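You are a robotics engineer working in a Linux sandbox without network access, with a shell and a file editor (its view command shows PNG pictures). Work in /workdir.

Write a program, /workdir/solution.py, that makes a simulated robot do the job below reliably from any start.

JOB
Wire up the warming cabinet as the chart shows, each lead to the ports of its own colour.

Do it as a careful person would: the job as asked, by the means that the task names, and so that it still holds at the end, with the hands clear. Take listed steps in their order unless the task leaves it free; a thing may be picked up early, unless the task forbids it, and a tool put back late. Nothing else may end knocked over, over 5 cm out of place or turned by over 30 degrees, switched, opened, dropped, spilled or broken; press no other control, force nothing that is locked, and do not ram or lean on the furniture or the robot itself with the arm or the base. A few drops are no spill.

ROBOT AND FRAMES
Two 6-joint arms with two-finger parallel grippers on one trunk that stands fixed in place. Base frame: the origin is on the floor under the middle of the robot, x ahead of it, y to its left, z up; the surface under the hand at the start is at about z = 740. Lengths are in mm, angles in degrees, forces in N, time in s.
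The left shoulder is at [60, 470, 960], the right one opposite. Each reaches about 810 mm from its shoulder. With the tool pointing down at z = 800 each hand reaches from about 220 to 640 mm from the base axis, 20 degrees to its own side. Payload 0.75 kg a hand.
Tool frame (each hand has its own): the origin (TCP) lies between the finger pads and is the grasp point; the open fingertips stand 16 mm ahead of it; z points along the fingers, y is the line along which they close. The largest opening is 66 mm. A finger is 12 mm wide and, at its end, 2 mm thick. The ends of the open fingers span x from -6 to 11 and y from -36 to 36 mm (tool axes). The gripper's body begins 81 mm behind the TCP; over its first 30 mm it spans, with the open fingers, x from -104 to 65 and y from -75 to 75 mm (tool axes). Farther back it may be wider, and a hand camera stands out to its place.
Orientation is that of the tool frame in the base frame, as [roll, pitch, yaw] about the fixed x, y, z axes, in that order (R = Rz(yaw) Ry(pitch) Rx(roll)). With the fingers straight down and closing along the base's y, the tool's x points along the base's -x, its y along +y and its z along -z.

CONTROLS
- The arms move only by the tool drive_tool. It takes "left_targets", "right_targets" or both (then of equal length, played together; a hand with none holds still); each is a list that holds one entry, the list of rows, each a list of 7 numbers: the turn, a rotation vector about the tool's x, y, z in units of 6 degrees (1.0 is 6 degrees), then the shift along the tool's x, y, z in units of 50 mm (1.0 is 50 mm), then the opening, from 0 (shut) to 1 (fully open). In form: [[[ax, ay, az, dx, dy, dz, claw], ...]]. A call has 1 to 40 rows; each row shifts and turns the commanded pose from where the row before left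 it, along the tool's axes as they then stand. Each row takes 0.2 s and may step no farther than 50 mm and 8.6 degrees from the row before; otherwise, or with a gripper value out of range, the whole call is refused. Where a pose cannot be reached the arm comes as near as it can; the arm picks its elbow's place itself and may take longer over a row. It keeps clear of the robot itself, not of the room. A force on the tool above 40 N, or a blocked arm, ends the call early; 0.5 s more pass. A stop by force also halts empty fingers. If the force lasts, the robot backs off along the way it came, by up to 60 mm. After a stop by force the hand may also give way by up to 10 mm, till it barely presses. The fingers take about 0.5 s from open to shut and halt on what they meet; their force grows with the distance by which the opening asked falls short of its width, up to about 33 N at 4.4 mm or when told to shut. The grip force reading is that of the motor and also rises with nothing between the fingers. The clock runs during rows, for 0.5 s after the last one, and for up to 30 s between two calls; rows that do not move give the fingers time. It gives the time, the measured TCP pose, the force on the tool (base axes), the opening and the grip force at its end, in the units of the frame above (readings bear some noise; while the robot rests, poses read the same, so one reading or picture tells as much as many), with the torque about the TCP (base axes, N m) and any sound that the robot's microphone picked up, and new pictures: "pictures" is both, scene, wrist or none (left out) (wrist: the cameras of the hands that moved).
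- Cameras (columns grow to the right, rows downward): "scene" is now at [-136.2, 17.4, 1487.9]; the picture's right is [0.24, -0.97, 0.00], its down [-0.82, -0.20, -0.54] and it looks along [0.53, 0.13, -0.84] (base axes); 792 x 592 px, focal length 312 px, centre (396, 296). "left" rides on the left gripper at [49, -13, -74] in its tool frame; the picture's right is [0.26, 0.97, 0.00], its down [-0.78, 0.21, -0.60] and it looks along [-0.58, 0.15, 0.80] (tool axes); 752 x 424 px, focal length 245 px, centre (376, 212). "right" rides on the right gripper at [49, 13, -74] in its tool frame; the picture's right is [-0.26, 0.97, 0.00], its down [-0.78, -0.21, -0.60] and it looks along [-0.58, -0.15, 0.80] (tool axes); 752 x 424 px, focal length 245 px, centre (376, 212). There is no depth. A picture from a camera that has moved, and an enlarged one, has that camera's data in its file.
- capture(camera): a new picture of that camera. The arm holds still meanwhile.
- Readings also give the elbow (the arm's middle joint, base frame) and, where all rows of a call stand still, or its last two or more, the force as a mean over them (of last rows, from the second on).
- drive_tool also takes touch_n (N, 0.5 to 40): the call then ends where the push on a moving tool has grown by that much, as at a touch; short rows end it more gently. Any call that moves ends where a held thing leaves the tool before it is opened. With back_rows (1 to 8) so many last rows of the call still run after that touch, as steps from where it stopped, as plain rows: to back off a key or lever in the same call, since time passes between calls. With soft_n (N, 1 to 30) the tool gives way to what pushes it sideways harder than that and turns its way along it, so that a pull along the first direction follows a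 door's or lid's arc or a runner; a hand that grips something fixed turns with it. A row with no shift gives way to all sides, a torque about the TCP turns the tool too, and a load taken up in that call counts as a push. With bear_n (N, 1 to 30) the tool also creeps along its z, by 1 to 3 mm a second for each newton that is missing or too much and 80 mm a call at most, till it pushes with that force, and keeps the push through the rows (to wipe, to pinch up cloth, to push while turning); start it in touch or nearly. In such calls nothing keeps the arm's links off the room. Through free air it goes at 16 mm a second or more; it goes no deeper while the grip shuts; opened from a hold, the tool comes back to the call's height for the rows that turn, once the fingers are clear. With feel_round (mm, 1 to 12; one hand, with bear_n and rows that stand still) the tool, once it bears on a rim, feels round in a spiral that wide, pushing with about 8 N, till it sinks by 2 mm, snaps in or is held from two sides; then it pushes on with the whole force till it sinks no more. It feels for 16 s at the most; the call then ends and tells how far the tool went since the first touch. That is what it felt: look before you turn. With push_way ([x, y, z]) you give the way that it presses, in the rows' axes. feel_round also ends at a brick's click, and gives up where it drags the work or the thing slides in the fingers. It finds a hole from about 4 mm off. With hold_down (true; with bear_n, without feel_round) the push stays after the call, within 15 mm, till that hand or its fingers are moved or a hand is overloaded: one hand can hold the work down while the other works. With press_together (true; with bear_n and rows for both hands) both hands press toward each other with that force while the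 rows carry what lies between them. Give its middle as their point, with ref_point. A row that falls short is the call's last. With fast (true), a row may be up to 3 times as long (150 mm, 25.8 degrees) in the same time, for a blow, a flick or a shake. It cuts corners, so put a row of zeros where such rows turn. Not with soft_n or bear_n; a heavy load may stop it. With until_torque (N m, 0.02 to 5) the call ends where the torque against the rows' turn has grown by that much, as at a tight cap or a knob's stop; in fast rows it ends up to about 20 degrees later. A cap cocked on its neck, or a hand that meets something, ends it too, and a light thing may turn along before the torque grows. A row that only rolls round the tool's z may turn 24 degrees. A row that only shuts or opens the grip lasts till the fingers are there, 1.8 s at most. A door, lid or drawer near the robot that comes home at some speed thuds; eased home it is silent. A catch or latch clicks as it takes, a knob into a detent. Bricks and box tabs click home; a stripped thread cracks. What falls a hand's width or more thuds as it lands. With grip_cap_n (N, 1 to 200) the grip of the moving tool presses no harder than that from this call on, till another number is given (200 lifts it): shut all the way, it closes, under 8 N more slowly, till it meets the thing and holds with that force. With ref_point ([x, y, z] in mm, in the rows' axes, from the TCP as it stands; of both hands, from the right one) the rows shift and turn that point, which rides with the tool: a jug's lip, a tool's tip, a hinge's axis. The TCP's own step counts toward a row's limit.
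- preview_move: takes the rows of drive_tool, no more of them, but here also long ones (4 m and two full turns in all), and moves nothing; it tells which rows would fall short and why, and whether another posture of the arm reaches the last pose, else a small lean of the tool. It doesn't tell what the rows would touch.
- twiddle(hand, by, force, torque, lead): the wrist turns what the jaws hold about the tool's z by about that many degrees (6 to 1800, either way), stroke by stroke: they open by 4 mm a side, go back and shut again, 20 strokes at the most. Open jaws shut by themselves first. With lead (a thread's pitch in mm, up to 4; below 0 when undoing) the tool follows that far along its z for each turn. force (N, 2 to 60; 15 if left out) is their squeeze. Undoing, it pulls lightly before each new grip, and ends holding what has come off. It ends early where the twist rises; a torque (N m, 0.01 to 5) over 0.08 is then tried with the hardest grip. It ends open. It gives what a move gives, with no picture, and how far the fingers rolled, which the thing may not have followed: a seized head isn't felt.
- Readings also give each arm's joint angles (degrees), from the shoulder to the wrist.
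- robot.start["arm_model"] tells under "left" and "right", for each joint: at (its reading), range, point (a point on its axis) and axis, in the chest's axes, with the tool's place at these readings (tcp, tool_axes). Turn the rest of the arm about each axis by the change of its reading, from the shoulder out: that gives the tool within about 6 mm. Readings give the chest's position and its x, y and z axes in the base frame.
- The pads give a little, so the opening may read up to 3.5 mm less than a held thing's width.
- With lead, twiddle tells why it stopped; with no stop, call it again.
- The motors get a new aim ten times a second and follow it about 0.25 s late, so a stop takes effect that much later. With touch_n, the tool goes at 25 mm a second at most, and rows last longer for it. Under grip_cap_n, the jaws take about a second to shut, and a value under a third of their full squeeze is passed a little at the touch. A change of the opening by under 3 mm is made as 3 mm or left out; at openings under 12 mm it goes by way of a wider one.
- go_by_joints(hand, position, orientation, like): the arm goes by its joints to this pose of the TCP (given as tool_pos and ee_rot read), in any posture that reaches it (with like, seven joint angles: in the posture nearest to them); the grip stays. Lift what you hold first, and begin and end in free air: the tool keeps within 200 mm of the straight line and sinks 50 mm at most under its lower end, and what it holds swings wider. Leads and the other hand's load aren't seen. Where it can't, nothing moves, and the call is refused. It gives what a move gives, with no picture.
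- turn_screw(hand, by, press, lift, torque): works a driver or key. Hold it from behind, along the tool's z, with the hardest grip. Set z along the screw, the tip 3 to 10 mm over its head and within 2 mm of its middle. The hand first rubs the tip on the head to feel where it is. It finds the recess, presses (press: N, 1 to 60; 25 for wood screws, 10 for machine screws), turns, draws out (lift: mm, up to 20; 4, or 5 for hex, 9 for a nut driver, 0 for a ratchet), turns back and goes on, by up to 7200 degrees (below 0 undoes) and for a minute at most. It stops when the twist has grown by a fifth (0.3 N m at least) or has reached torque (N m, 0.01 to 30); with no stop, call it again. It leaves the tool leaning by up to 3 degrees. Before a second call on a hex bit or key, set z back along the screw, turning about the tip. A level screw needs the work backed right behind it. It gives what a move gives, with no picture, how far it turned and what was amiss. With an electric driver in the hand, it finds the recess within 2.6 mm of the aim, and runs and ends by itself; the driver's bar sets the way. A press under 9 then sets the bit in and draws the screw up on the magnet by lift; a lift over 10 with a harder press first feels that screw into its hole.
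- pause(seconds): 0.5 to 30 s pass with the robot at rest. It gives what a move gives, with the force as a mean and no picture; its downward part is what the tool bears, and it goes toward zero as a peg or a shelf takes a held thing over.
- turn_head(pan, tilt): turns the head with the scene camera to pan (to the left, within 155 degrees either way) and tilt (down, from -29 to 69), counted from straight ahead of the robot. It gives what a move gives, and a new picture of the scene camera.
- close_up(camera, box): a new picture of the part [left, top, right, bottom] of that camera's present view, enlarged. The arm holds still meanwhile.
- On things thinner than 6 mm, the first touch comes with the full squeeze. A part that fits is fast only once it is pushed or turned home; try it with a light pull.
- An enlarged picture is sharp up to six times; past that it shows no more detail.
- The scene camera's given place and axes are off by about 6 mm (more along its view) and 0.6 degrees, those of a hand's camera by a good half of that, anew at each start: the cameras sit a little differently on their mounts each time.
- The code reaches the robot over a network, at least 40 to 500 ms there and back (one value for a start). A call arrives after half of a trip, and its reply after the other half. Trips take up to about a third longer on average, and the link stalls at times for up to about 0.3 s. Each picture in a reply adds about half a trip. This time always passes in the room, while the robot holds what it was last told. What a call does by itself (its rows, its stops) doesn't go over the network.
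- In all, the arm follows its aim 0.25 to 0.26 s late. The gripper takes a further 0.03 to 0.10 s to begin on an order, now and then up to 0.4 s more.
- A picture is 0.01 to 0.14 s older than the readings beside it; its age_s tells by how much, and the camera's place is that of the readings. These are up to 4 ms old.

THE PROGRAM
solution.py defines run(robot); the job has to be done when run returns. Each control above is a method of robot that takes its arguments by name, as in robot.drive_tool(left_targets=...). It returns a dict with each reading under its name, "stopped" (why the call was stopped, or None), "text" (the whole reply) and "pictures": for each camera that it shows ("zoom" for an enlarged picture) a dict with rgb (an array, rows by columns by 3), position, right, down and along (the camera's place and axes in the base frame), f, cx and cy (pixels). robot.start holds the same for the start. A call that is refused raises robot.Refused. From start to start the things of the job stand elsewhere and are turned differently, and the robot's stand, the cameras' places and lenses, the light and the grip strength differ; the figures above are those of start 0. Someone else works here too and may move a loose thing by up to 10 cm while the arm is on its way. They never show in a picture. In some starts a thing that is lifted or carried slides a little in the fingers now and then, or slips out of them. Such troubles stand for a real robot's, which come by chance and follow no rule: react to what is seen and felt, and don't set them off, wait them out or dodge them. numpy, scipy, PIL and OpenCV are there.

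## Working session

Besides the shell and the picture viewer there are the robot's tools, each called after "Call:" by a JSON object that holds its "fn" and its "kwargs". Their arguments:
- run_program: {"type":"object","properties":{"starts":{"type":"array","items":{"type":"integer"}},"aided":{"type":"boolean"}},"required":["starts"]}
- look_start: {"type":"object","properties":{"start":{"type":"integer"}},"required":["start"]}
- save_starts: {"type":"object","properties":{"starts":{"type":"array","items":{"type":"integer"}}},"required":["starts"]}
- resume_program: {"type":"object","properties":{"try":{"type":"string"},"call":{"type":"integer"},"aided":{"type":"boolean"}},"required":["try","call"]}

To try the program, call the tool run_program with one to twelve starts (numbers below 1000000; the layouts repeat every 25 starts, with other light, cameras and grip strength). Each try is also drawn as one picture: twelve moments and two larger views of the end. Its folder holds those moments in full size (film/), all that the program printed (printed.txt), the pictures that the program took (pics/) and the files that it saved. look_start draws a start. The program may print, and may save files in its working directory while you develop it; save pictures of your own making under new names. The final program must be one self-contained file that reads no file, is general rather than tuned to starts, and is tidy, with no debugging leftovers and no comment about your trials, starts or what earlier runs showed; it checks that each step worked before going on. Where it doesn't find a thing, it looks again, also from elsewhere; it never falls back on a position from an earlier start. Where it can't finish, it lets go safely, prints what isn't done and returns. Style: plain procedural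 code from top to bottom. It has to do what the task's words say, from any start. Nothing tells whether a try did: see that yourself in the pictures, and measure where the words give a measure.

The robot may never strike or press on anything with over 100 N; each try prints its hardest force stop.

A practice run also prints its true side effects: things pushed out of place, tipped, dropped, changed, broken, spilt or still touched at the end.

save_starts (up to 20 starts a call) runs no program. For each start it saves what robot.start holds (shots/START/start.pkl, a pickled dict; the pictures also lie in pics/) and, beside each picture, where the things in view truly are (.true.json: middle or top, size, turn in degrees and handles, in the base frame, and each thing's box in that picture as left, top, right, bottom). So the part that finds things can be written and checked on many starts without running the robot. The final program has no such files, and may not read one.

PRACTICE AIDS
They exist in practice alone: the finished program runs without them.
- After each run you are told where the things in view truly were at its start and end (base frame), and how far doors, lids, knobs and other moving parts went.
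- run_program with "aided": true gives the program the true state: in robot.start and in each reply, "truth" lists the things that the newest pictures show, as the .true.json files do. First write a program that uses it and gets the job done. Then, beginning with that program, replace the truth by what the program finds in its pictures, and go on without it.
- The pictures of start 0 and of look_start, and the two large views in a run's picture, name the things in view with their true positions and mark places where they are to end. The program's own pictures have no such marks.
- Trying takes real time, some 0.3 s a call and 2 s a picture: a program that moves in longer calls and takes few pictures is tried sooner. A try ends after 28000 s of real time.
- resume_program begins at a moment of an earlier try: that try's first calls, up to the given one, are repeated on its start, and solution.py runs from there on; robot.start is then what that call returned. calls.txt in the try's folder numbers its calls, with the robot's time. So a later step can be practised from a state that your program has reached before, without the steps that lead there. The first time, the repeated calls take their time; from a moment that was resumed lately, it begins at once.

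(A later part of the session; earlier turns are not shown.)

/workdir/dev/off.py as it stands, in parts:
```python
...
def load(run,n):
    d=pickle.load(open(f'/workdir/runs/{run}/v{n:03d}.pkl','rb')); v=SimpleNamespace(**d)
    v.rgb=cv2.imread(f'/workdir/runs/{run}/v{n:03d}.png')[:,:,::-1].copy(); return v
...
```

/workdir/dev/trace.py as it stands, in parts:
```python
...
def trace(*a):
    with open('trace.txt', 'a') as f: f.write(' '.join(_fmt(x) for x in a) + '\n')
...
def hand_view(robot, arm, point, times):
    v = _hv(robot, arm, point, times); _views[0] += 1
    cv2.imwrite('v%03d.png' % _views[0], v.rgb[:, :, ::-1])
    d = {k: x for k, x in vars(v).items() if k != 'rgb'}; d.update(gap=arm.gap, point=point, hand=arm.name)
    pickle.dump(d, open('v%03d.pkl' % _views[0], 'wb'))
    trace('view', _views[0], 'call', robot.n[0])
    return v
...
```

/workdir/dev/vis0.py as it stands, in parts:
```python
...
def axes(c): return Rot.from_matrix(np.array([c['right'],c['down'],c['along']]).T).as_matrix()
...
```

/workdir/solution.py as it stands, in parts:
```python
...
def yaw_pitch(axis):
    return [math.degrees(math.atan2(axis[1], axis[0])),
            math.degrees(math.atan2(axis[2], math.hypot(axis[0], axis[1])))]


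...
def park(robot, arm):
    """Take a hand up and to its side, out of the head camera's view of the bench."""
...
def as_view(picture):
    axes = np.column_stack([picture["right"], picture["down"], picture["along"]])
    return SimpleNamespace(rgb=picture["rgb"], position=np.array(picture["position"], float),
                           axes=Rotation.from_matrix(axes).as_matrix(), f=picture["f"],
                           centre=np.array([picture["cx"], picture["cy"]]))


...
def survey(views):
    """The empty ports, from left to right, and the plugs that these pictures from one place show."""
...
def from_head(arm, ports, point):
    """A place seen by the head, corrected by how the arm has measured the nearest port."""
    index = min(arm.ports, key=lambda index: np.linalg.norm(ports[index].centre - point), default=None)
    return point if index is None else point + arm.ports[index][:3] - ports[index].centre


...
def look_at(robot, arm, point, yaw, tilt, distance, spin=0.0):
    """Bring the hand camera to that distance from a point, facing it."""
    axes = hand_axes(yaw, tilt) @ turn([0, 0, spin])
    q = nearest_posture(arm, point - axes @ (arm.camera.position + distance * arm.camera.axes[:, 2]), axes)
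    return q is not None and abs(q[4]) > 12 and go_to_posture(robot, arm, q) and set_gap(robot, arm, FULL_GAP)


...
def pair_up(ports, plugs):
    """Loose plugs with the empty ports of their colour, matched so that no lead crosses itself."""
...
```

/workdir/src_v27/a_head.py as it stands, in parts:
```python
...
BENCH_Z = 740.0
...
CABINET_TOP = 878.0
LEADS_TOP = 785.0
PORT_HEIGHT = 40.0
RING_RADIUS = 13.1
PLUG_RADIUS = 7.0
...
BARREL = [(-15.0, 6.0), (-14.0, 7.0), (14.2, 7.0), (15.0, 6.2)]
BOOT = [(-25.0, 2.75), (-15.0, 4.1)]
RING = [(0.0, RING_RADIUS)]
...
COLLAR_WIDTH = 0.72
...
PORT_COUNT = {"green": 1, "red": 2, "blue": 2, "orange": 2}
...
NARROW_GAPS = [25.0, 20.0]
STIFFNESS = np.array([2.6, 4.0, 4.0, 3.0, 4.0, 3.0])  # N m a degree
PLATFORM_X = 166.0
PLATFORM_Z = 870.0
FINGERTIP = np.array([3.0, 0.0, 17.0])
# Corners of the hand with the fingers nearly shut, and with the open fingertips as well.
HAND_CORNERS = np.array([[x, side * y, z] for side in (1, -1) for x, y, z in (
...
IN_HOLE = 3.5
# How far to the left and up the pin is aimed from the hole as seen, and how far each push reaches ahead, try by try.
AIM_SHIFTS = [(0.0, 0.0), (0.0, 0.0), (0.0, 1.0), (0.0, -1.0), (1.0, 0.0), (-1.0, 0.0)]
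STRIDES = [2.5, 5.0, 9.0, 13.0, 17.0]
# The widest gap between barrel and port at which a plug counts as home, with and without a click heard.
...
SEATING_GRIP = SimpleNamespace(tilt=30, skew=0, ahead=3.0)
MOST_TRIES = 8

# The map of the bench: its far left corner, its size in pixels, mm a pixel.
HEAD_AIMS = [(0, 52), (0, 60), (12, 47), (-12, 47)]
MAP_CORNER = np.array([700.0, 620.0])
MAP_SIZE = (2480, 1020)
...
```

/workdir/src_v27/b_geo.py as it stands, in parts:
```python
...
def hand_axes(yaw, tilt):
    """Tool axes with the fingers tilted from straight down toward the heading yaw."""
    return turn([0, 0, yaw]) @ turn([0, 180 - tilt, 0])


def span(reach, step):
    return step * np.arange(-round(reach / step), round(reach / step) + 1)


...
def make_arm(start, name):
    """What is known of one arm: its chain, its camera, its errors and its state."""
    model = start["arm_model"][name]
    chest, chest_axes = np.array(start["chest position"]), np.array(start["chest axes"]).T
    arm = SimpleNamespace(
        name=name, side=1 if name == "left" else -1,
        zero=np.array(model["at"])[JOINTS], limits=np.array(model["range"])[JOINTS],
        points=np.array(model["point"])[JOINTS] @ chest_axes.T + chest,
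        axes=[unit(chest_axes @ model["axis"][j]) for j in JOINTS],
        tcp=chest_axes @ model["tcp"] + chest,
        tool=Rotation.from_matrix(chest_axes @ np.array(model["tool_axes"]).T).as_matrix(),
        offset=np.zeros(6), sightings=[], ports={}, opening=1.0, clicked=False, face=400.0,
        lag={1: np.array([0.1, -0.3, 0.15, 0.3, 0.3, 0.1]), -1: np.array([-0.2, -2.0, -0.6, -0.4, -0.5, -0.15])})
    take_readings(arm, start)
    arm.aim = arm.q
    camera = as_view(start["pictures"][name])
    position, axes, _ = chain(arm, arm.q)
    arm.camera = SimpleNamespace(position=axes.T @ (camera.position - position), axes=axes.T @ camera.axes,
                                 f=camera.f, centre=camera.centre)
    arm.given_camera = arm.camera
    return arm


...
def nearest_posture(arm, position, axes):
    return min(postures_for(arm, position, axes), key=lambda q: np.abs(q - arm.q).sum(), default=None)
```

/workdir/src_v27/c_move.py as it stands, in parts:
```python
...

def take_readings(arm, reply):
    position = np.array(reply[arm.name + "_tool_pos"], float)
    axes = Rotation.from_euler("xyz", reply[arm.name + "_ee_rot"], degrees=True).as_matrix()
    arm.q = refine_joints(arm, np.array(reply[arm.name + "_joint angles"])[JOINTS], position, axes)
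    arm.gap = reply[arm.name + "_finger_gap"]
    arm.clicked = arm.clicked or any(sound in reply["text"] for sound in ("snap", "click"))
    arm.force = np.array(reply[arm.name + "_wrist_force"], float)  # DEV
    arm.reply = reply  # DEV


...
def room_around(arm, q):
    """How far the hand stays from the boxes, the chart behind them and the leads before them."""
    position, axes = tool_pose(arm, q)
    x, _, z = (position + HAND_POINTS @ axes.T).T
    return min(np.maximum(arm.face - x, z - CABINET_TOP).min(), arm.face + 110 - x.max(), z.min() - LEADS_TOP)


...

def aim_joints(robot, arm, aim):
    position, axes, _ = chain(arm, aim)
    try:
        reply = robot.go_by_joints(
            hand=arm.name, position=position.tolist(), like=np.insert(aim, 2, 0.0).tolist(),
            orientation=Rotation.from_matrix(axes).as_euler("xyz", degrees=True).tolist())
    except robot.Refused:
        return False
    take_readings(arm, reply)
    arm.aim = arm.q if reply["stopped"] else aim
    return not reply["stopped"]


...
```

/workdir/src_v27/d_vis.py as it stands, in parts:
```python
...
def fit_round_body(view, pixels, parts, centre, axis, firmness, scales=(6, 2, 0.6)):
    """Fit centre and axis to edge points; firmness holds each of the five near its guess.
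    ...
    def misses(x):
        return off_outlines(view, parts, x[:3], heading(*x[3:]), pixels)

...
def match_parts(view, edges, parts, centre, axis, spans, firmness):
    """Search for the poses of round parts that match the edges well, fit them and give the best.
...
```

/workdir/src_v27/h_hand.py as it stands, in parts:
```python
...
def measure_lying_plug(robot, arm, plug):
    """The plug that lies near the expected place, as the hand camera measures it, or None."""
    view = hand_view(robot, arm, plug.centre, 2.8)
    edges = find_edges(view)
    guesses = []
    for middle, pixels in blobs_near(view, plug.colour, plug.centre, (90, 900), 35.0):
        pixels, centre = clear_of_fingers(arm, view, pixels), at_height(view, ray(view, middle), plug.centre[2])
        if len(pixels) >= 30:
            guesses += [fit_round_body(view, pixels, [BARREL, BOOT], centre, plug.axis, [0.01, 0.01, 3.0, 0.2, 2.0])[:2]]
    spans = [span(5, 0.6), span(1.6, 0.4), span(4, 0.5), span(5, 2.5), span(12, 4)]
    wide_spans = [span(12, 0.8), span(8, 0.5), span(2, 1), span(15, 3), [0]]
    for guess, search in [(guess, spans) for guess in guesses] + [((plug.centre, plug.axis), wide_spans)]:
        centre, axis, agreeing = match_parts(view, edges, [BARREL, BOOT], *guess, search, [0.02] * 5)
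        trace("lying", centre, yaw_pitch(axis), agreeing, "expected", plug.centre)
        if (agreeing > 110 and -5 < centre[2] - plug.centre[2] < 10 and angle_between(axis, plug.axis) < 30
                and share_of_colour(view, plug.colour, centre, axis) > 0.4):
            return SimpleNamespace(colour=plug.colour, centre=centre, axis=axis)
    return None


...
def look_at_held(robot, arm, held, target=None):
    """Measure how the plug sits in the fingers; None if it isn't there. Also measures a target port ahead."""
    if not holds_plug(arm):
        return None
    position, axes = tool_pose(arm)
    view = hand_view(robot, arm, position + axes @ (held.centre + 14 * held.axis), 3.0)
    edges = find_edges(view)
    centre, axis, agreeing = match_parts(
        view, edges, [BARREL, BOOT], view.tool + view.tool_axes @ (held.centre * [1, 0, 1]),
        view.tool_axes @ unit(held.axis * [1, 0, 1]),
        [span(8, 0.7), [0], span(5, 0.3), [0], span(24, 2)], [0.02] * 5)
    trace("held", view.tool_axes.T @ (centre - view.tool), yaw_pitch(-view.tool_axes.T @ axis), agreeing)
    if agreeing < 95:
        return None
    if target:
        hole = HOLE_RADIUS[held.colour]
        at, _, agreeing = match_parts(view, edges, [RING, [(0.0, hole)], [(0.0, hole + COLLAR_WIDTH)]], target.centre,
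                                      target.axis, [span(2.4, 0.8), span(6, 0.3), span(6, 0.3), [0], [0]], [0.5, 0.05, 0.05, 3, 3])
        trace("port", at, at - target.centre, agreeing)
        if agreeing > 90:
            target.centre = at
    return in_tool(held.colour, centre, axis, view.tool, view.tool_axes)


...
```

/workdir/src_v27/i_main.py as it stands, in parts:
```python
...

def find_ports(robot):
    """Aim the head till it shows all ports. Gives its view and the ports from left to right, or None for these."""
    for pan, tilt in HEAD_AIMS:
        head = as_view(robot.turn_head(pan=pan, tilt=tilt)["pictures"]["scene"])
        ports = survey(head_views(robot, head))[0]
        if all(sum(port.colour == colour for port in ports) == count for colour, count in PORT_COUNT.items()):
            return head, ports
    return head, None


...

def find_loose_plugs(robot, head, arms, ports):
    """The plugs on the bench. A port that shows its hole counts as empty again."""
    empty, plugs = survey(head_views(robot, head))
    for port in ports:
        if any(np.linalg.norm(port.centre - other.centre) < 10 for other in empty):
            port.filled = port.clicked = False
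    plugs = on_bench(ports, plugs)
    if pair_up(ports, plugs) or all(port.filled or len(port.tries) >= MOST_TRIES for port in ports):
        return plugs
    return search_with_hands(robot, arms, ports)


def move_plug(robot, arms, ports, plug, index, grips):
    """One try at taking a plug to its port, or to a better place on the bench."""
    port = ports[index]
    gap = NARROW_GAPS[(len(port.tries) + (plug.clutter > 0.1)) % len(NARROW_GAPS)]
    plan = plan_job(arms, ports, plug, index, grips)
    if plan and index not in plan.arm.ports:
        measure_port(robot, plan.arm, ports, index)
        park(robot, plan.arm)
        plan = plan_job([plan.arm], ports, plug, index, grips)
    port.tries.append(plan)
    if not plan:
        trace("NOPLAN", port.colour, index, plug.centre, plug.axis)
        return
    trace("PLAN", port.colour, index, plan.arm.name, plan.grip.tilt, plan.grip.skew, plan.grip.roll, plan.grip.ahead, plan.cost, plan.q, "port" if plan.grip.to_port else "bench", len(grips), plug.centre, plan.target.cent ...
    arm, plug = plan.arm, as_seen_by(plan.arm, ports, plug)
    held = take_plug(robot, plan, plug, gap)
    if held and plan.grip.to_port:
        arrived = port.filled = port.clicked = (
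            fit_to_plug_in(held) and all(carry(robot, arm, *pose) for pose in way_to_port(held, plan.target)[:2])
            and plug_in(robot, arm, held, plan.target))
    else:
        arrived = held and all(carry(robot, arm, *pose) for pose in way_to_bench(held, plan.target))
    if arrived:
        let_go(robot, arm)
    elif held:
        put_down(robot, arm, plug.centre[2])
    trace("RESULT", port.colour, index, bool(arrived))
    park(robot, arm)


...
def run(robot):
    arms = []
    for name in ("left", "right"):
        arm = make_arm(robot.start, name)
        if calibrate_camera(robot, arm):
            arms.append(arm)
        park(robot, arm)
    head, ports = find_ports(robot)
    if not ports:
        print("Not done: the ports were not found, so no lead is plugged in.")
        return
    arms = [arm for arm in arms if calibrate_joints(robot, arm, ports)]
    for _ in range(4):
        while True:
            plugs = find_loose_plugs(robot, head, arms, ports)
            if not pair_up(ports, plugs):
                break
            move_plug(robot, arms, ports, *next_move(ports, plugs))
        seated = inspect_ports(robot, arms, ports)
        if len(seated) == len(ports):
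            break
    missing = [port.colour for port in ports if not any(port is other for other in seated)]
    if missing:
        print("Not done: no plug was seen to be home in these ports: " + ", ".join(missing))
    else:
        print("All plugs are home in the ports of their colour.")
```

```bash
cd /workdir && for d in runs/02[0-7]_*; do grep -c turn_head $d/calls.txt; done | sort | uniq -c; python3 - <<'EOF'
def sub(path, old, new):
    s = open(path).read()
    assert s.count(old) == 1, (path, old[:60], s.count(old))
    open(path, 'w').write(s.replace(old, new))
s = open('src/i_main.py').read()
a = s.index('def find_ports('); b = s.index('def find_loose_plugs(')
s = s[:a] + '''def survey_by_hand(robot, arm, point):
    """The empty ports and the plugs that a hand's camera shows around a point of the bench."""
    if not look_at(robot, arm, point, 0, -15, 270.0):
        return [], []
    return survey([hand_view(robot, arm, point, 1.6)])


def all_found(ports):
    return all(sum(port.colour == colour for port in ports) == count for colour, count in PORT_COUNT.items())


def find_ports(robot, arms):
    """Look for the ports with the head, and if need be with the hands. Gives the head's view and the ports."""
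    for pan, tilt in HEAD_AIMS:
        head = as_view(robot.turn_head(pan=pan, tilt=tilt)["pictures"]["scene"])
        ports = survey(head_views(robot, head))[0]
        if all_found(ports):
            return head, ports
    for arm in arms:
        for y, x in itertools.product(SEARCH_LANES, (400.0, 470.0)):
            for seen in survey_by_hand(robot, arm, np.array([x, y * arm.side, BENCH_Z]))[0]:
                if all(port.colour != seen.colour or np.linalg.norm(port.centre - seen.centre) > 75 for port in ports):
                    ports.append(seen)
        park(robot, arm)
    return head, sorted(ports, key=lambda port: -port.centre[1])


def on_bench(ports, plugs):
    face = np.median([port.centre[0] for port in ports])
    return [plug for plug in plugs if plug.centre[0] < face - 8]


def search_with_hands(robot, arms, ports):
    """Look over the bench with the hand cameras till one shows a plug for an empty port."""
    middle = np.mean([port.centre for port in ports], axis=0) - [110.0, 0.0, PORT_HEIGHT]
    for arm in arms:
        for y in SEARCH_LANES:
            plugs = survey_by_hand(robot, arm, middle + [0.0, y * arm.side, 0.0])[1]
            for plug in plugs:
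                plug.centre = 2 * plug.centre - from_head(arm, ports, plug.centre)
            if pair_up(ports, on_bench(ports, plugs)):
                park(robot, arm)
                return on_bench(ports, plugs)
        park(robot, arm)
    return []


''' + s[b:]
open('src/i_main.py', 'w').write(s)
sub('src/i_main.py', '''    head, ports = find_ports(robot)
    if not ports:
        print("Not done: the ports were not found, so no lead is plugged in.")''', '''    head, ports = find_ports(robot, arms)
    if not all_found(ports):
        print("Not done: not all ports were found, so no lead is plugged in.")''')
sub('src/a_head.py', '''# The map of the bench: its far left corner, its size in pixels, mm a pixel.
HEAD_AIMS = [(0, 52), (0, 60), (12, 47), (-12, 47)]
''', '''# Where the head aims, and how far to its side a hand looks, when they search the bench.
HEAD_AIMS = [(0, 52), (12, 47), (-12, 47), (0, 57)]
SEARCH_LANES = [0.0, 140.0, 280.0, 420.0]
# The map of the bench: its far left corner, its size in pixels, mm a pixel.
''')
EOF
cat > dev/blind.py <<'EOF'

_hvs = head_views
def head_views(robot, head):
    views = _hvs(robot, head)
    for v in views: v.rgb = np.repeat(v.rgb.mean(2, keepdims=True), 3, 2).astype(np.uint8)
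    return views
_sbh = survey_by_hand
def survey_by_hand(robot, arm, point):
    a, b = _sbh(robot, arm, point)
    trace('byhand', arm.name, point, [(p.colour, p.centre) for p in a], [(p.colour, p.centre, round(yaw_pitch(p.axis)[0])) for p in b])
    return a, b
EOF
cat src/[a-z]_*.py dev/trace.py dev/blind.py > solution.py; python3 -c "import solution"
```

```text
     64 1
```

Call:
{"fn": "run_program", "kwargs": {"starts": [53,57,58,61]}}

```text
start 53: the program ran to its end; ended at 82 s after 66 calls; force stops 0; side effects: none; picture: runs/028_start53/film.png
truly, at the start (base frame, mm): red lead middle [323.0, 305.0, 743.0]; red plug middle [414.0, 390.0, 747.0], turned -87.0 degrees; red plug middle [422.0, 230.0, 747.0], turned -87.0 degrees; orange lead middle [313.0, -87.0, 742.0]; orange plug middle [420.0, 129.0, 747.0], turned -89.0 degrees; orange plug middle [411.0, -297.0, 747.0], turned -86.0 degrees; blue lead middle [284.0, -88.0, 744.0]; blue plug middle [341.0, 89.0, 747.0], turned -77.0 degrees; blue plug middle [408.0, -224.0, 747.0], turned -77.0 degrees; green lead middle [387.0, -37.0, 749.0]; green plug middle [413.0, 75.0, 747.0], turned -93.0 degrees; wiring chart middle [737.0, 192.0, 873.0], turned -93.0 degrees
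truly, at the end (base frame, mm): red lead middle [323.0, 305.0, 743.0]; red plug middle [414.0, 390.0, 747.0], turned -87.0 degrees; red plug middle [422.0, 230.0, 747.0], turned -87.0 degrees; orange lead middle [313.0, -87.0, 742.0]; orange plug middle [420.0, 129.0, 747.0], turned -89.0 degrees; orange plug middle [411.0, -297.0, 747.0], turned -86.0 degrees; blue lead middle [284.0, -88.0, 744.0]; blue plug middle [341.0, 89.0, 747.0], turned -77.0 degrees; blue plug middle [408.0, -224.0, 747.0], turned -77.0 degrees; green lead middle [387.0, -37.0, 749.0]; green plug middle [413.0, 75.0, 747.0], turned -93.0 degrees
Not done: not all ports were found, so no lead is plugged in.

start 57: the program ran to its end; ended at 750 s after 503 calls; force stops 0; side effects: none; picture: runs/028_start57/film.png
truly, at the start (base frame, mm): red lead middle [368.0, 310.0, 743.0]; red plug middle [426.0, 420.0, 747.0], turned -68.0 degrees; red plug middle [487.0, 272.0, 747.0], turned -68.0 degrees; orange lead middle [370.0, -22.0, 742.0]; orange plug middle [471.0, 196.0, 747.0], turned -88.0 degrees; orange plug middle [483.0, -234.0, 747.0], turned -88.0 degrees; blue lead middle [392.0, -11.0, 743.0]; blue plug middle [487.0, 148.0, 747.0], turned -91.0 degrees; blue plug middle [483.0, -173.0, 747.0], turned -91.0 degrees; green lead middle [443.0, -31.0, 749.0]; green plug middle [487.0, 67.0, 747.0], turned -82.0 degrees
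truly, at the end (base frame, mm): red lead middle [436.0, 292.0, 759.0]; red plug middle [529.0, 370.0, 779.0], turned -90.0 degrees; red plug middle [530.0, 215.0, 779.0], turned -90.0 degrees; orange lead middle [391.0, 10.0, 754.0]; orange plug middle [530.0, 165.0, 780.0], turned -90.0 degrees; orange plug middle [529.0, -145.0, 780.0], turned -91.0 degrees; blue lead middle [439.0, -45.0, 756.0]; blue plug middle [529.0, 115.0, 780.0], turned -89.0 degrees; blue plug middle [529.0, -205.0, 779.0], turned -90.0 degrees; green lead middle [459.0, -22.0, 760.0]; green plug middle [531.0, 65.0, 780.0], turned -89.0 degrees
All plugs are home in the ports of their colour.

start 58: the program ran to its end; ended at 594 s after 494 calls; force stops 0; side effects: none; picture: runs/028_start58/film.png
truly, at the start (base frame, mm): red lead middle [330.0, 241.0, 743.0]; red plug middle [415.0, 332.0, 747.0], turned -83.0 degrees; red plug middle [434.0, 173.0, 747.0], turned -83.0 degrees; orange lead middle [296.0, -141.0, 742.0]; orange plug middle [379.0, 85.0, 747.0], turned -84.0 degrees; orange plug middle [426.0, -343.0, 747.0], turned -84.0 degrees; blue lead middle [259.0, -23.0, 743.0]; blue plug middle [364.0, 130.0, 747.0], turned -94.0 degrees; blue plug middle [339.0, -189.0, 747.0], turned -94.0 degrees; green lead middle [396.0, -99.0, 749.0]; green plug middle [443.0, 3.0, 747.0], turned -96.0 degrees
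truly, at the end (base frame, mm): red lead middle [387.0, 192.0, 760.0]; red plug middle [480.0, 270.0, 780.0], turned -90.0 degrees; red plug middle [480.0, 115.0, 780.0], turned -90.0 degrees; orange lead middle [341.0, -90.0, 754.0]; orange plug middle [480.0, 65.0, 780.0], turned -90.0 degrees; orange plug middle [480.0, -245.0, 780.0], turned -91.0 degrees; blue lead middle [388.0, -146.0, 757.0]; blue plug middle [479.0, 15.0, 780.0], turned -90.0 degrees; blue plug middle [479.0, -305.0, 780.0], turned -90.0 degrees; green lead middle [409.0, -120.0, 760.0]; green plug middle [481.0, -35.0, 780.0], turned -91.0 degrees
All plugs are home in the ports of their colour.

start 61: the program ran to its end; ended at 65 s after 66 calls; force stops 0; side effects: none; picture: runs/028_start61/film.png
truly, at the start (base frame, mm): red lead middle [292.0, 266.0, 743.0]; red plug middle [374.0, 359.0, 747.0], turned -82.0 degrees; red plug middle [398.0, 201.0, 747.0], turned -82.0 degrees; orange lead middle [257.0, -118.0, 742.0]; orange plug middle [369.0, 95.0, 747.0], turned -91.0 degrees; orange plug middle [360.0, -335.0, 747.0], turned -91.0 degrees; blue lead middle [274.0, -110.0, 743.0]; blue plug middle [398.0, 28.0, 747.0], turned -102.0 degrees; blue plug middle [332.0, -286.0, 747.0], turned -102.0 degrees; green lead middle [335.0, -115.0, 749.0]; green plug middle [366.0, -15.0, 747.0], turned -92.0 degrees
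truly, at the end (base frame, mm): red lead middle [292.0, 266.0, 743.0]; red plug middle [374.0, 359.0, 747.0], turned -82.0 degrees; red plug middle [398.0, 201.0, 747.0], turned -82.0 degrees; orange lead middle [257.0, -118.0, 742.0]; orange plug middle [369.0, 95.0, 747.0], turned -91.0 degrees; orange plug middle [360.0, -335.0, 747.0], turned -91.0 degrees; blue lead middle [274.0, -110.0, 743.0]; blue plug middle [398.0, 28.0, 747.0], turned -102.0 degrees; blue plug middle [332.0, -286.0, 747.0], turned -102.0 degrees; green lead middle [335.0, -115.0, 749.0]; green plug middle [366.0, -15.0, 747.0], turned -92.0 degrees
Not done: not all ports were found, so no lead is plugged in.
```

```bash
cd /workdir && for s in 53 61; do echo == $s; grep byhand runs/028_start$s/trace.txt | python3 -c "
import sys,re
for l in sys.stdin:
    head,rest=l.split(']',1)
    depth=0
    for i,c in enumerate(rest):
        depth+= c=='['; depth-= c==']'
        if c==']' and depth==0: break
    print(head[7:],'|',re.sub(r'\.\d*|[\[\]\(\),\x27]','',rest[:i+1]).replace('  ',' '))
"; done
```

```text
== 53
left [400.   0. 740. |  
left [470.   0. 740. |  
left [400. 140. 740. |  red 489 150 780  orange 491 100 780  blue 493 50 780 
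left [470. 140. 740. |  red 491 152 780  orange 492 102 780  blue 493 51 780 
left [400. 280. 740. |  red 491 305 780  red 496 151 780 
left [470. 280. 740. |  red 493 307 780 
left [400. 420. 740. |  red 499 306 780 
left [470. 420. 740. |  
right [400.  -0. 740. |  
right [470.  -0. 740. |  
right [ 400. -140.  740. |  orange 489 -193 780  blue 489 -251 780 
right [ 470. -140.  740. |  orange 492 -194 780 
right [ 400. -280.  740. |  orange 488 -194 780  blue 488 -253 780 
right [ 470. -280.  740. |  orange 491 -193 780  blue 491 -253 780 
right [ 400. -420.  740. |  
right [ 470. -420.  740. |  
== 61
left [400.   0. 740. |  
left [470.   0. 740. |  
left [400. 140. 740. |  red 444 113 780  orange 442 63 780 
left [470. 140. 740. |  
left [400. 280. 740. |  red 444 266 780 
left [470. 280. 740. |  
left [400. 420. 740. |  
left [470. 420. 740. |  
right [400.  -0. 740. |  
right [470.  -0. 740. |  
right [ 400. -140.  740. |  green 444 -43 780 
right [ 470. -140.  740. |  
right [ 400. -280.  740. |  orange 440 -251 780  blue 436 -310 780 
right [ 470. -280.  740. |  
right [ 400. -420.  740. |  blue 446 -307 780 
right [ 470. -420.  740. |  
```

```bash
cd /workdir && python3 - <<'EOF'
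import pickle, numpy as np, solution as S
st=pickle.load(open('shots/0/start.pkl','rb'))
for name in ('left','right'):
    arm=S.make_arm(st,name); arm.face=400.
    for x in (330,400,440):
      for tilt in (-15,-5):
        row=[]
        for y in (0,50,140,280,420):
          for yaw in (0,-25):
            p=np.array([x,y*arm.side,740.]); axes=S.hand_axes(yaw*arm.side,tilt)
            pos=p-axes@(arm.camera.position+270*arm.camera.axes[:,2])
            q=S.nearest_posture(arm,pos,axes)
            row.append('--' if q is None else '%d/%d'%(q[4],S.room_around(arm,q)))
        print(name,x,tilt,row,np.round(pos))
EOF
grep -c "^view" runs/028_start53/trace.txt; grep -n "view\|byhand" runs/028_start53/trace.txt | head -8 | cut -c1-60
```

```text
left 330 -15 ['92/88', '94/79', '84/88', '86/79', '75/88', '78/79', '70/88', '72/79', '70/88', '71/79'] [258. 423. 906.]
left 330 -5 ['80/89', '76/89', '73/89', '70/89', '64/89', '63/89', '58/89', '59/89', '59/89', '60/89'] [233. 435. 892.]
left 400 -15 ['--', '106/41', '93/47', '94/41', '82/47', '83/41', '74/47', '76/41', '73/47', '72/41'] [328. 423. 906.]
left 400 -5 ['87/64', '81/64', '78/64', '75/64', '68/64', '67/64', '61/64', '61/64', '59/64', '59/64'] [303. 435. 892.]
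left 440 -15 ['--', '--', '101/12', '100/19', '86/12', '87/19', '78/12', '78/19', '75/12', '74/19'] [368. 423. 906.]
left 440 -5 ['95/37', '86/30', '82/37', '78/30', '71/37', '69/30', '63/37', '62/30', '60/37', '60/30'] [343. 435. 892.]
right 330 -15 ['93/88', '94/80', '84/88', '87/80', '76/88', '78/80', '70/88', '72/80', '70/88', '71/80'] [ 258. -422.  907.]
right 330 -5 ['80/90', '76/90', '73/90', '70/90', '64/90', '63/90', '58/90', '59/90', '59/90', '60/90'] [ 233. -433.  893.]
right 400 -15 ['--', '107/42', '93/46', '94/42', '82/46', '84/42', '75/46', '76/42', '73/46', '72/42'] [ 328. -422.  907.]
right 400 -5 ['88/65', '82/65', '78/65', '75/65', '69/65', '67/65', '61/65', '61/65', '59/65', '59/65'] [ 303. -433.  893.]
right 440 -15 ['--', '--', '102/12', '101/19', '87/12', '88/19', '78/12', '79/19', '75/12', '74/19'] [ 368. -422.  907.]
right 440 -5 ['96/37', '86/31', '83/37', '79/31', '72/37', '70/31', '63/37', '63/31', '61/37', '60/31'] [ 343. -433.  893.]
14
1:view 1 call 3
3:view 2 call 7
5:byhand left [400.   0. 740.] [] []
6:byhand left [470.   0. 740.] [] []
7:view 3 call 29
8:byhand left [400. 140. 740.] [('red', ([489.71, 150.5 , 78
9:view 4 call 32
10:byhand left [470. 140. 740.] [('red', ([491.96, 152.1 , 7
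```

```bash
cd /workdir && sed -i 's/SEARCH_LANES = .*/SEARCH_LANES = [40.0, 160.0, 280.0, 400.0]/' src/a_head.py && sed -i 's/look_at(robot, arm, point, 0, -15, 270.0)/look_at(robot, arm, point, 0, -10, 280.0)/; s/(400.0, 470.0))/(350.0, 420.0))/' src/i_main.py && cat src/[a-z]_*.py dev/trace.py dev/blind.py > solution.py; python3 -c "import solution"; grep -n "280.0)\|350.0" src/i_main.py
```

```text
5:    if not look_at(robot, arm, point, 0, -10, 280.0):
22:        for y, x in itertools.product(SEARCH_LANES, (350.0, 420.0)):
```

Call:
{"fn": "run_program", "kwargs": {"starts": [53,61,59]}}

```text
start 53: the program ran to its end; ended at 799 s after 530 calls; force stops 0; side effects: none; picture: runs/029_start53/film.png
truly, at the start (base frame, mm): red lead middle [323.0, 305.0, 743.0]; red plug middle [414.0, 390.0, 747.0], turned -87.0 degrees; red plug middle [422.0, 230.0, 747.0], turned -87.0 degrees; orange lead middle [313.0, -87.0, 742.0]; orange plug middle [420.0, 129.0, 747.0], turned -89.0 degrees; orange plug middle [411.0, -297.0, 747.0], turned -86.0 degrees; blue lead middle [284.0, -88.0, 744.0]; blue plug middle [341.0, 89.0, 747.0], turned -77.0 degrees; blue plug middle [408.0, -224.0, 747.0], turned -77.0 degrees; green lead middle [387.0, -37.0, 749.0]; green plug middle [413.0, 75.0, 747.0], turned -93.0 degrees; wiring chart middle [737.0, 192.0, 873.0], turned -93.0 degrees
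truly, at the end (base frame, mm): red lead middle [386.0, 242.0, 759.0]; red plug middle [479.0, 320.0, 779.0], turned -89.0 degrees; red plug middle [478.0, 165.0, 780.0], turned -89.0 degrees; orange lead middle [340.0, -41.0, 754.0]; orange plug middle [478.0, 115.0, 780.0], turned -90.0 degrees; orange plug middle [480.0, -195.0, 780.0], turned -90.0 degrees; blue lead middle [388.0, -94.0, 757.0]; blue plug middle [478.0, 65.0, 780.0], turned -89.0 degrees; blue plug middle [479.0, -255.0, 780.0], turned -91.0 degrees; green lead middle [409.0, -72.0, 760.0]; green plug middle [482.0, 15.0, 780.0], turned -89.0 degrees
All plugs are home in the ports of their colour.

start 61: the program ran to its end; ended at 725 s after 563 calls; force stops 0; side effects: none; picture: runs/029_start61/film.png
truly, at the start (base frame, mm): red lead middle [292.0, 266.0, 743.0]; red plug middle [374.0, 359.0, 747.0], turned -82.0 degrees; red plug middle [398.0, 201.0, 747.0], turned -82.0 degrees; orange lead middle [257.0, -118.0, 742.0]; orange plug middle [369.0, 95.0, 747.0], turned -91.0 degrees; orange plug middle [360.0, -335.0, 747.0], turned -91.0 degrees; blue lead middle [274.0, -110.0, 743.0]; blue plug middle [398.0, 28.0, 747.0], turned -102.0 degrees; blue plug middle [332.0, -286.0, 747.0], turned -102.0 degrees; green lead middle [335.0, -115.0, 749.0]; green plug middle [366.0, -15.0, 747.0], turned -92.0 degrees
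truly, at the end (base frame, mm): red lead middle [377.0, 154.0, 761.0]; red plug middle [430.0, 115.0, 780.0], turned -90.0 degrees; red plug middle [429.0, 269.0, 779.0], turned -88.0 degrees; orange lead middle [290.0, -92.0, 754.0]; orange plug middle [428.0, 65.0, 779.0], turned -90.0 degrees; orange plug middle [429.0, -245.0, 780.0], turned -91.0 degrees; blue lead middle [339.0, -145.0, 757.0]; blue plug middle [430.0, 15.0, 780.0], turned -90.0 degrees; blue plug middle [429.0, -305.0, 780.0], turned -91.0 degrees; green lead middle [359.0, -121.0, 760.0]; green plug middle [431.0, -35.0, 780.0], turned -90.0 degrees
All plugs are home in the ports of their colour.

start 59: the program ran to its end; ended at 701 s after 553 calls; force stops 0; side effects: none; picture: runs/029_start59/film.png
truly, at the start (base frame, mm): red lead middle [403.0, 368.0, 743.0]; red plug middle [470.0, 473.0, 747.0], turned -73.0 degrees; red plug middle [517.0, 320.0, 747.0], turned -73.0 degrees; orange lead middle [345.0, -62.0, 743.0]; orange plug middle [446.0, 178.0, 747.0], turned -78.0 degrees; orange plug middle [434.0, -251.0, 747.0], turned -73.0 degrees; blue lead middle [322.0, -35.0, 743.0]; blue plug middle [398.0, 137.0, 747.0], turned -79.0 degrees; blue plug middle [434.0, -180.0, 747.0], turned -82.0 degrees; green lead middle [448.0, 1.0, 749.0]; green plug middle [497.0, 104.0, 747.0], turned -94.0 degrees
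truly, at the end (base frame, mm): red lead middle [481.0, 254.0, 761.0]; red plug middle [530.0, 215.0, 780.0], turned -90.0 degrees; red plug middle [530.0, 370.0, 780.0], turned -89.0 degrees; orange lead middle [411.0, -24.0, 754.0]; orange plug middle [529.0, 165.0, 779.0], turned -90.0 degrees; orange plug middle [529.0, -145.0, 780.0], turned -91.0 degrees; blue lead middle [438.0, -41.0, 756.0]; blue plug middle [530.0, 115.0, 779.0], turned -90.0 degrees; blue plug middle [529.0, -205.0, 780.0], turned -91.0 degrees; green lead middle [459.0, -22.0, 760.0]; green plug middle [532.0, 65.0, 780.0], turned -90.0 degrees
All plugs are home in the ports of their colour.
```

```bash
cd /workdir && rm -rf src_v29 && cp -r src src_v29 && cat > dev/final.py <<'EOF'
import glob, re, ast, sys
text = ''.join(open(f).read() for f in sorted(glob.glob('/workdir/src/[a-z]_*.py')))
lines = [l for l in text.split('\n') if not re.match(r'\s*trace\(', l) and '# DEV' not in l]
text = '\n'.join(lines).rstrip('\n') + '\n'
tree = ast.parse(text)
open(sys.argv[1], 'w').write(text)
for i, l in enumerate(text.split('\n'), 1):
    if len(l) > 120: print('long', i, len(l), l.strip()[:90])
    if l != l.rstrip(): print('trailing', i)
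    if 'trace' in l or 'robot.n' in l: print('left', i, l)
loads = {n.id for n in ast.walk(tree) if isinstance(n, ast.Name) and isinstance(n.ctx, ast.Load)}
for n in tree.body:
    names = [n.name] if isinstance(n, ast.FunctionDef) else [t.id for t in n.targets] if isinstance(n, ast.Assign) else \
        [a.asname or a.name for a in n.names] if isinstance(n, (ast.Import, ast.ImportFrom)) else []
    for name in names:
        if name not in loads and name != 'run': print('unused', name)
    if isinstance(n, ast.FunctionDef):
        ld = {m.id for m in ast.walk(n) if isinstance(m, ast.Name) and isinstance(m.ctx, ast.Load)}
        st = {m.id for m in ast.walk(n) if isinstance(m, ast.Name) and isinstance(m.ctx, ast.Store)} | {a.arg for a in n.args.args}
        for name in st - ld - {'_'}: print('unused local', n.name, name)
import builtins
defined = {n.id for n in ast.walk(tree) if isinstance(n, ast.Name) and isinstance(n.ctx, ast.Store)} | {n.name for n in ast.walk(tree) if isinstance(n, ast.FunctionDef)} | {n.arg for n in ast.walk(tree) if isinstance(n, ast.arg)} | {a.asname or a.name for n in tree.body if isinstance(n, (ast.Import, ast.ImportFrom)) for a in n.names} | set(dir(builtins))
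print('undefined', loads - defined)
attr_ld = {n.attr for n in ast.walk(tree) if isinstance(n, ast.Attribute) and isinstance(n.ctx, ast.Load)}
attr_st = {n.attr for n in ast.walk(tree) if isinstance(n, ast.Attribute) and isinstance(n.ctx, ast.Store)} | {k.arg for n in ast.walk(tree) if isinstance(n, ast.Call) and getattr(n.func, 'id', '') == 'SimpleNamespace' for k in n.keywords}
print('unused attributes', attr_st - attr_ld)
print(len(text.split('\n')), 'lines', 'triple blank' if '\n\n\n\n' in text else '')
EOF
python3 dev/final.py /tmp/final.py
```

```text
long 978 121 guesses += [fit_round_body(view, pixels, [BARREL, BOOT], centre, plug.axis, [0.01, 0.01, 3
long 1024 131 target.axis, [span(2.4, 0.8), span(6, 0.3), span(6, 0.3), [0], [0]], [0.5, 0.05, 0.05, 3, 
undefined set()
unused attributes set()
1368 lines 
```

```bash
cd /workdir && python3 - <<'EOF'
def sub(path, old, new):
    s = open(path).read()
    assert s.count(old) == 1, (path, old[:60], s.count(old))
    open(path, 'w').write(s.replace(old, new))
sub('src/h_hand.py', '''            guesses += [fit_round_body(view, pixels, [BARREL, BOOT], centre, plug.axis, [0.01, 0.01, 3.0, 0.2, 2.0])[:2]]
''', '''            fit = fit_round_body(view, pixels, [BARREL, BOOT], centre, plug.axis, [0.01, 0.01, 3.0, 0.2, 2.0])
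            guesses.append(fit[:2])
''')
sub('src/h_hand.py', '''        at, _, agreeing = match_parts(view, edges, [RING, [(0.0, hole)], [(0.0, hole + COLLAR_WIDTH)]], target.centre,
                                      target.axis, [span(2.4, 0.8), span(6, 0.3), span(6, 0.3), [0], [0]], [0.5, 0.05, 0.05, 3, 3])
''', '''        at, _, agreeing = match_parts(
            view, edges, [RING, [(0.0, hole)], [(0.0, hole + COLLAR_WIDTH)]], target.centre, target.axis,
            [span(2.4, 0.8), span(6, 0.3), span(6, 0.3), [0], [0]], [0.5, 0.05, 0.05, 3, 3])
''')
sub('src/a_head.py', '''# How far to the left and up the pin is aimed from the hole as seen, and how far each push reaches ahead, try by try.
AIM_SHIFTS = [(0.0, 0.0), (0.0, 0.0), (0.0, 1.0), (0.0, -1.0), (1.0, 0.0), (-1.0, 0.0)]
STRIDES''', '''# How far to the left and up the pin is aimed from the hole as seen, one shift after another while it misses.
AIM_SHIFTS = [(0.0, 0.0), (0.0, 0.0), (0.0, 1.0), (0.0, -1.0), (1.0, 0.0), (-1.0, 0.0)]
# How far each step of a push reaches ahead, one length after another while the plug resists.
STRIDES''')
sub('src/a_head.py', '''STIFFNESS = np.array([2.6, 4.0, 4.0, 3.0, 4.0, 3.0])  # N m a degree
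''', '''STIFFNESS = np.array([2.6, 4.0, 4.0, 3.0, 4.0, 3.0])  # N m a degree
# By how much an aim has to lie past a joint's goal as the joint turns up or down; refined with every move.
FIRST_LAG = {1: [0.1, -0.3, 0.15, 0.3, 0.3, 0.1], -1: [-0.2, -2.0, -0.6, -0.4, -0.5, -0.15]}
# The robot's own platform lies behind and under these.
''')
sub('src/a_head.py', '''FINGERTIP = np.array''', '''# The middle between the fingertips, in tool axes.
FINGERTIP = np.array''')
sub('src/b_geo.py', '''        lag={1: np.array([0.1, -0.3, 0.15, 0.3, 0.3, 0.1]), -1: np.array([-0.2, -2.0, -0.6, -0.4, -0.5, -0.15])})''',
 '''        lag={way: np.array(lag) for way, lag in FIRST_LAG.items()})''')
sub('src/b_geo.py', 'clicked=False, face=400.0,', 'clicked=False, face=NEAREST_FACE,')
sub('src/a_head.py', '''LEADS_TOP = 785.0
''', '''LEADS_TOP = 785.0
NEAREST_FACE = 400.0  # a low hand stays before this x till the boxes' fronts are measured
''')
sub('src/a_head.py', 'MOST_TRIES = 8\n', 'MOST_TRIES = 8  # for each port\nMOST_ROUNDS = 4  # of plugging in and inspecting\n')
sub('src/i_main.py', 'for _ in range(4):', 'for _ in range(MOST_ROUNDS):')
sub('src/i_main.py', '''    """One try at taking a plug to its port, or to a better place on the bench."""''', '''    """Take a plug to its port, or to a better place on the bench; where that fails, put it down again."""''')
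sub('src/c_move.py', '''def aim_joints(robot, arm, aim):
''', '''def aim_joints(robot, arm, aim):
    """Give the motors these joint angles as their aim."""
''')
sub('src/c_move.py', '''def take_readings(arm, reply):
''', '''def take_readings(arm, reply):
    """Keep an arm's joint angles and opening from a reply, and whether a plug was heard to snap in."""
''')
EOF
python3 dev/final.py /tmp/final.py; sed -n 1,100p /tmp/final.py; sed -n '/^# -* the job/,$p' /tmp/final.py | sed -n '42,140p'
```

```text
undefined set()
unused attributes set()
1379 lines 
"""Wire up the warming cabinet: push every plug into a port of its own colour.

The head camera finds the ports and the loose plugs. Each arm then calibrates
its camera on its own fingertips and its joints on the ports. Plug by plug, a
hand measures the plug, takes it, lines it up with its port, pushes it home
and checks that it is seated. Lengths are in mm, angles in degrees.
"""
import itertools
import math
from types import SimpleNamespace

import cv2
import numpy as np
from scipy.ndimage import gaussian_filter1d
from scipy.optimize import least_squares
from scipy.spatial.transform import Rotation

# The bench and the things on it.
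BENCH_Z = 740.0
BOX_TOP = 852.0
CABINET_TOP = 878.0
LEADS_TOP = 785.0
NEAREST_FACE = 400.0  # a low hand stays before this x till the boxes' fronts are measured
PORT_HEIGHT = 40.0
RING_RADIUS = 13.1
PLUG_RADIUS = 7.0
PLUG_HALF = 15.0
# Round parts, as pairs of place along the axis and radius.
BARREL = [(-15.0, 6.0), (-14.0, 7.0), (14.2, 7.0), (15.0, 6.2)]
BOOT = [(-25.0, 2.75), (-15.0, 4.1)]
RING = [(0.0, RING_RADIUS)]
HOLE_RADIUS = {"green": 2.15, "red": 3.2, "blue": 3.2, "orange": 3.2}
COLLAR_WIDTH = 0.72
PIN_LENGTH = {"green": 14.0, "red": 9.5, "blue": 9.5, "orange": 9.5}
PORT_COUNT = {"green": 1, "red": 2, "blue": 2, "orange": 2}
# Middle hue, hue tolerance and least saturation.
HUES = {"green": (135, 30, 0.36), "red": (353, 17, 0.45),
        "blue": (218, 18, 0.42), "orange": (24, 12, 0.58)}

# The robot.
JOINTS = [0, 1, 3, 4, 5, 6]
FULL_GAP = 66.0
NARROW_GAPS = [25.0, 20.0]
STIFFNESS = np.array([2.6, 4.0, 4.0, 3.0, 4.0, 3.0])  # N m a degree
# By how much an aim has to lie past a joint's goal as the joint turns up or down; refined with every move.
FIRST_LAG = {1: [0.1, -0.3, 0.15, 0.3, 0.3, 0.1], -1: [-0.2, -2.0, -0.6, -0.4, -0.5, -0.15]}
# The robot's own platform lies behind and under these.
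PLATFORM_X = 166.0
PLATFORM_Z = 870.0
# The middle between the fingertips, in tool axes.
FINGERTIP = np.array([3.0, 0.0, 17.0])
# Corners of the hand with the fingers nearly shut, and with the open fingertips as well.
HAND_CORNERS = np.array([[x, side * y, z] for side in (1, -1) for x, y, z in (
    (-2, 15, 17), (-15, 34, -18), (-30, 55, -53), (-30, 78, -70), (-55, 25, -90), (-72, 25, -90), (-88, 25, -90),
    (-104, 25, -90), (25, 78, -95), (65, 25, -111))], float)
HAND_POINTS = np.vstack([HAND_CORNERS, FINGERTIP + [0, 36, 0], FINGERTIP - [0, 36, 0]])
UP = np.array([0.0, 0.0, 1.0])

# Heights over a lying plug for the hand, and depths of the pin in the port.
HOVER_HEIGHT = 60.0
ARRIVE_HEIGHT = 65.0  # over the hovering hand
ENTRY_HEIGHT = 50.0
CARRY_HEIGHT = 56.0
CARRY_DEPTH = -30.0
LOOK_DEPTH = -15.0
IN_HOLE = 3.5
# How far to the left and up the pin is aimed from the hole as seen, one shift after another while it misses.
AIM_SHIFTS = [(0.0, 0.0), (0.0, 0.0), (0.0, 1.0), (0.0, -1.0), (1.0, 0.0), (-1.0, 0.0)]
# How far each step of a push reaches ahead, one length after another while the plug resists.
STRIDES = [2.5, 5.0, 9.0, 13.0, 17.0]
# The widest gap between barrel and port at which a plug counts as home, with and without a click heard.
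SEATED_GAP = {True: 3.0, False: 1.5}
# A carrying hand that falls this far behind its aim is being held back.
SNAG = 9.0
# Ways to hold a plug for its port or for another place on the bench: how unwelcome each is, the hand's tilt,
# the angle by which the closing fingers turn the plug, how far ahead of its middle they close,
# and the hand's roll round the plug at the end.
PORT_GRIPS = [SimpleNamespace(to_port=True, effort=abs(tilt - 30) / 6 + abs(skew) / 5 + abs(roll) / 15,
                              tilt=tilt, skew=skew, ahead=3.0, roll=roll)
              for tilt in (25, 30, 35, 40, 45) for skew in (0, 15, -15, 30, -30) for roll in (0, 15, -15, 30, -30)]
BENCH_GRIPS = [SimpleNamespace(to_port=False, effort=8 + abs(tilt - 20) / 10 + abs(skew) / 5 + abs(ahead) / 5,
                               tilt=tilt, skew=skew, ahead=ahead, roll=0)
               for tilt in (0, 10, 20, 30, 40, 50) for skew in (0, 20, -20, 40, -40) for ahead in (0.0, -10.0)]
SEATING_GRIP = SimpleNamespace(tilt=30, skew=0, ahead=3.0)
MOST_TRIES = 8  # for each port
MOST_ROUNDS = 4  # of plugging in and inspecting

# Where the head aims, and how far to its side a hand looks, when they search the bench.
HEAD_AIMS = [(0, 52), (12, 47), (-12, 47), (0, 57)]
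SEARCH_LANES = [40.0, 160.0, 280.0, 400.0]
# The map of the bench: its far left corner, its size in pixels, mm a pixel.
MAP_CORNER = np.array([700.0, 620.0])
MAP_SIZE = (2480, 1020)
MAP_STEP = 0.5


# ---------------------------------------------------------------- geometry

def unit(v):
    return v / np.linalg.norm(v)
                plug.centre = 2 * plug.centre - from_head(arm, ports, plug.centre)
            if pair_up(ports, on_bench(ports, plugs)):
                park(robot, arm)
                return on_bench(ports, plugs)
        park(robot, arm)
    return []


def find_loose_plugs(robot, head, arms, ports):
    """The plugs on the bench. A port that shows its hole counts as empty again."""
    empty, plugs = survey(head_views(robot, head))
    for port in ports:
        if any(np.linalg.norm(port.centre - other.centre) < 10 for other in empty):
            port.filled = port.clicked = False
    plugs = on_bench(ports, plugs)
    if pair_up(ports, plugs) or all(port.filled or len(port.tries) >= MOST_TRIES for port in ports):
        return plugs
    return search_with_hands(robot, arms, ports)


def move_plug(robot, arms, ports, plug, index, grips):
    """Take a plug to its port, or to a better place on the bench; where that fails, put it down again."""
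    port = ports[index]
    gap = NARROW_GAPS[(len(port.tries) + (plug.clutter > 0.1)) % len(NARROW_GAPS)]
    plan = plan_job(arms, ports, plug, index, grips)
    if plan and index not in plan.arm.ports:
        measure_port(robot, plan.arm, ports, index)
        park(robot, plan.arm)
        plan = plan_job([plan.arm], ports, plug, index, grips)
    port.tries.append(plan)
    if not plan:
        return
    arm, plug = plan.arm, as_seen_by(plan.arm, ports, plug)
    held = take_plug(robot, plan, plug, gap)
    if held and plan.grip.to_port:
        arrived = port.filled = port.clicked = (
            fit_to_plug_in(held) and all(carry(robot, arm, *pose) for pose in way_to_port(held, plan.target)[:2])
            and plug_in(robot, arm, held, plan.target))
    else:
        arrived = held and all(carry(robot, arm, *pose) for pose in way_to_bench(held, plan.target))
    if arrived:
        let_go(robot, arm)
    elif held:
        put_down(robot, arm, plug.centre[2])
    park(robot, arm)


def inspect_ports(robot, arms, ports):
    """Look at every port from near by, and see to a plug that isn't home. Gives the ports seen to be right."""
    seated = []
    for arm in arms:
        for index, port in enumerate(ports):
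            if arm is not max(arms, key=lambda other: (index in other.ports, other.side * port.centre[1])):
                continue
            centre, axis = port_pose(arm, ports, index)
            target, plug = SimpleNamespace(centre=centre, axis=axis, roll=0), None
            for yaw, tilt in ((0, 5), (-25, 5), (20, 15)):
                if not plug and look_at(robot, arm, centre, yaw * arm.side, tilt, 225.0):
                    plug = measure_seat(robot, arm, port.colour, target, port.clicked)
            port.filled = bool(plug)
            if plug and plug.home:
                seated.append(port)
            elif plug:
                port.clicked = set_right(robot, arm, plug, target)
                park(robot, arm)
        park(robot, arm)
    return seated


def run(robot):
    arms = []
    for name in ("left", "right"):
        arm = make_arm(robot.start, name)
        if calibrate_camera(robot, arm):
            arms.append(arm)
        park(robot, arm)
    head, ports = find_ports(robot, arms)
    if not all_found(ports):
        print("Not done: not all ports were found, so no lead is plugged in.")
        return
    arms = [arm for arm in arms if calibrate_joints(robot, arm, ports)]
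    for _ in range(MOST_ROUNDS):
        while True:
            plugs = find_loose_plugs(robot, head, arms, ports)
            if not pair_up(ports, plugs):
                break
            move_plug(robot, arms, ports, *next_move(ports, plugs))
        seated = inspect_ports(robot, arms, ports)
        if len(seated) == len(ports):
            break
    missing = [port.colour for port in ports if not any(port is other for other in seated)]
    if missing:
        print("Not done: no plug was seen to be home in these ports: " + ", ".join(missing))
    else:
        print("All plugs are home in the ports of their colour.")
```

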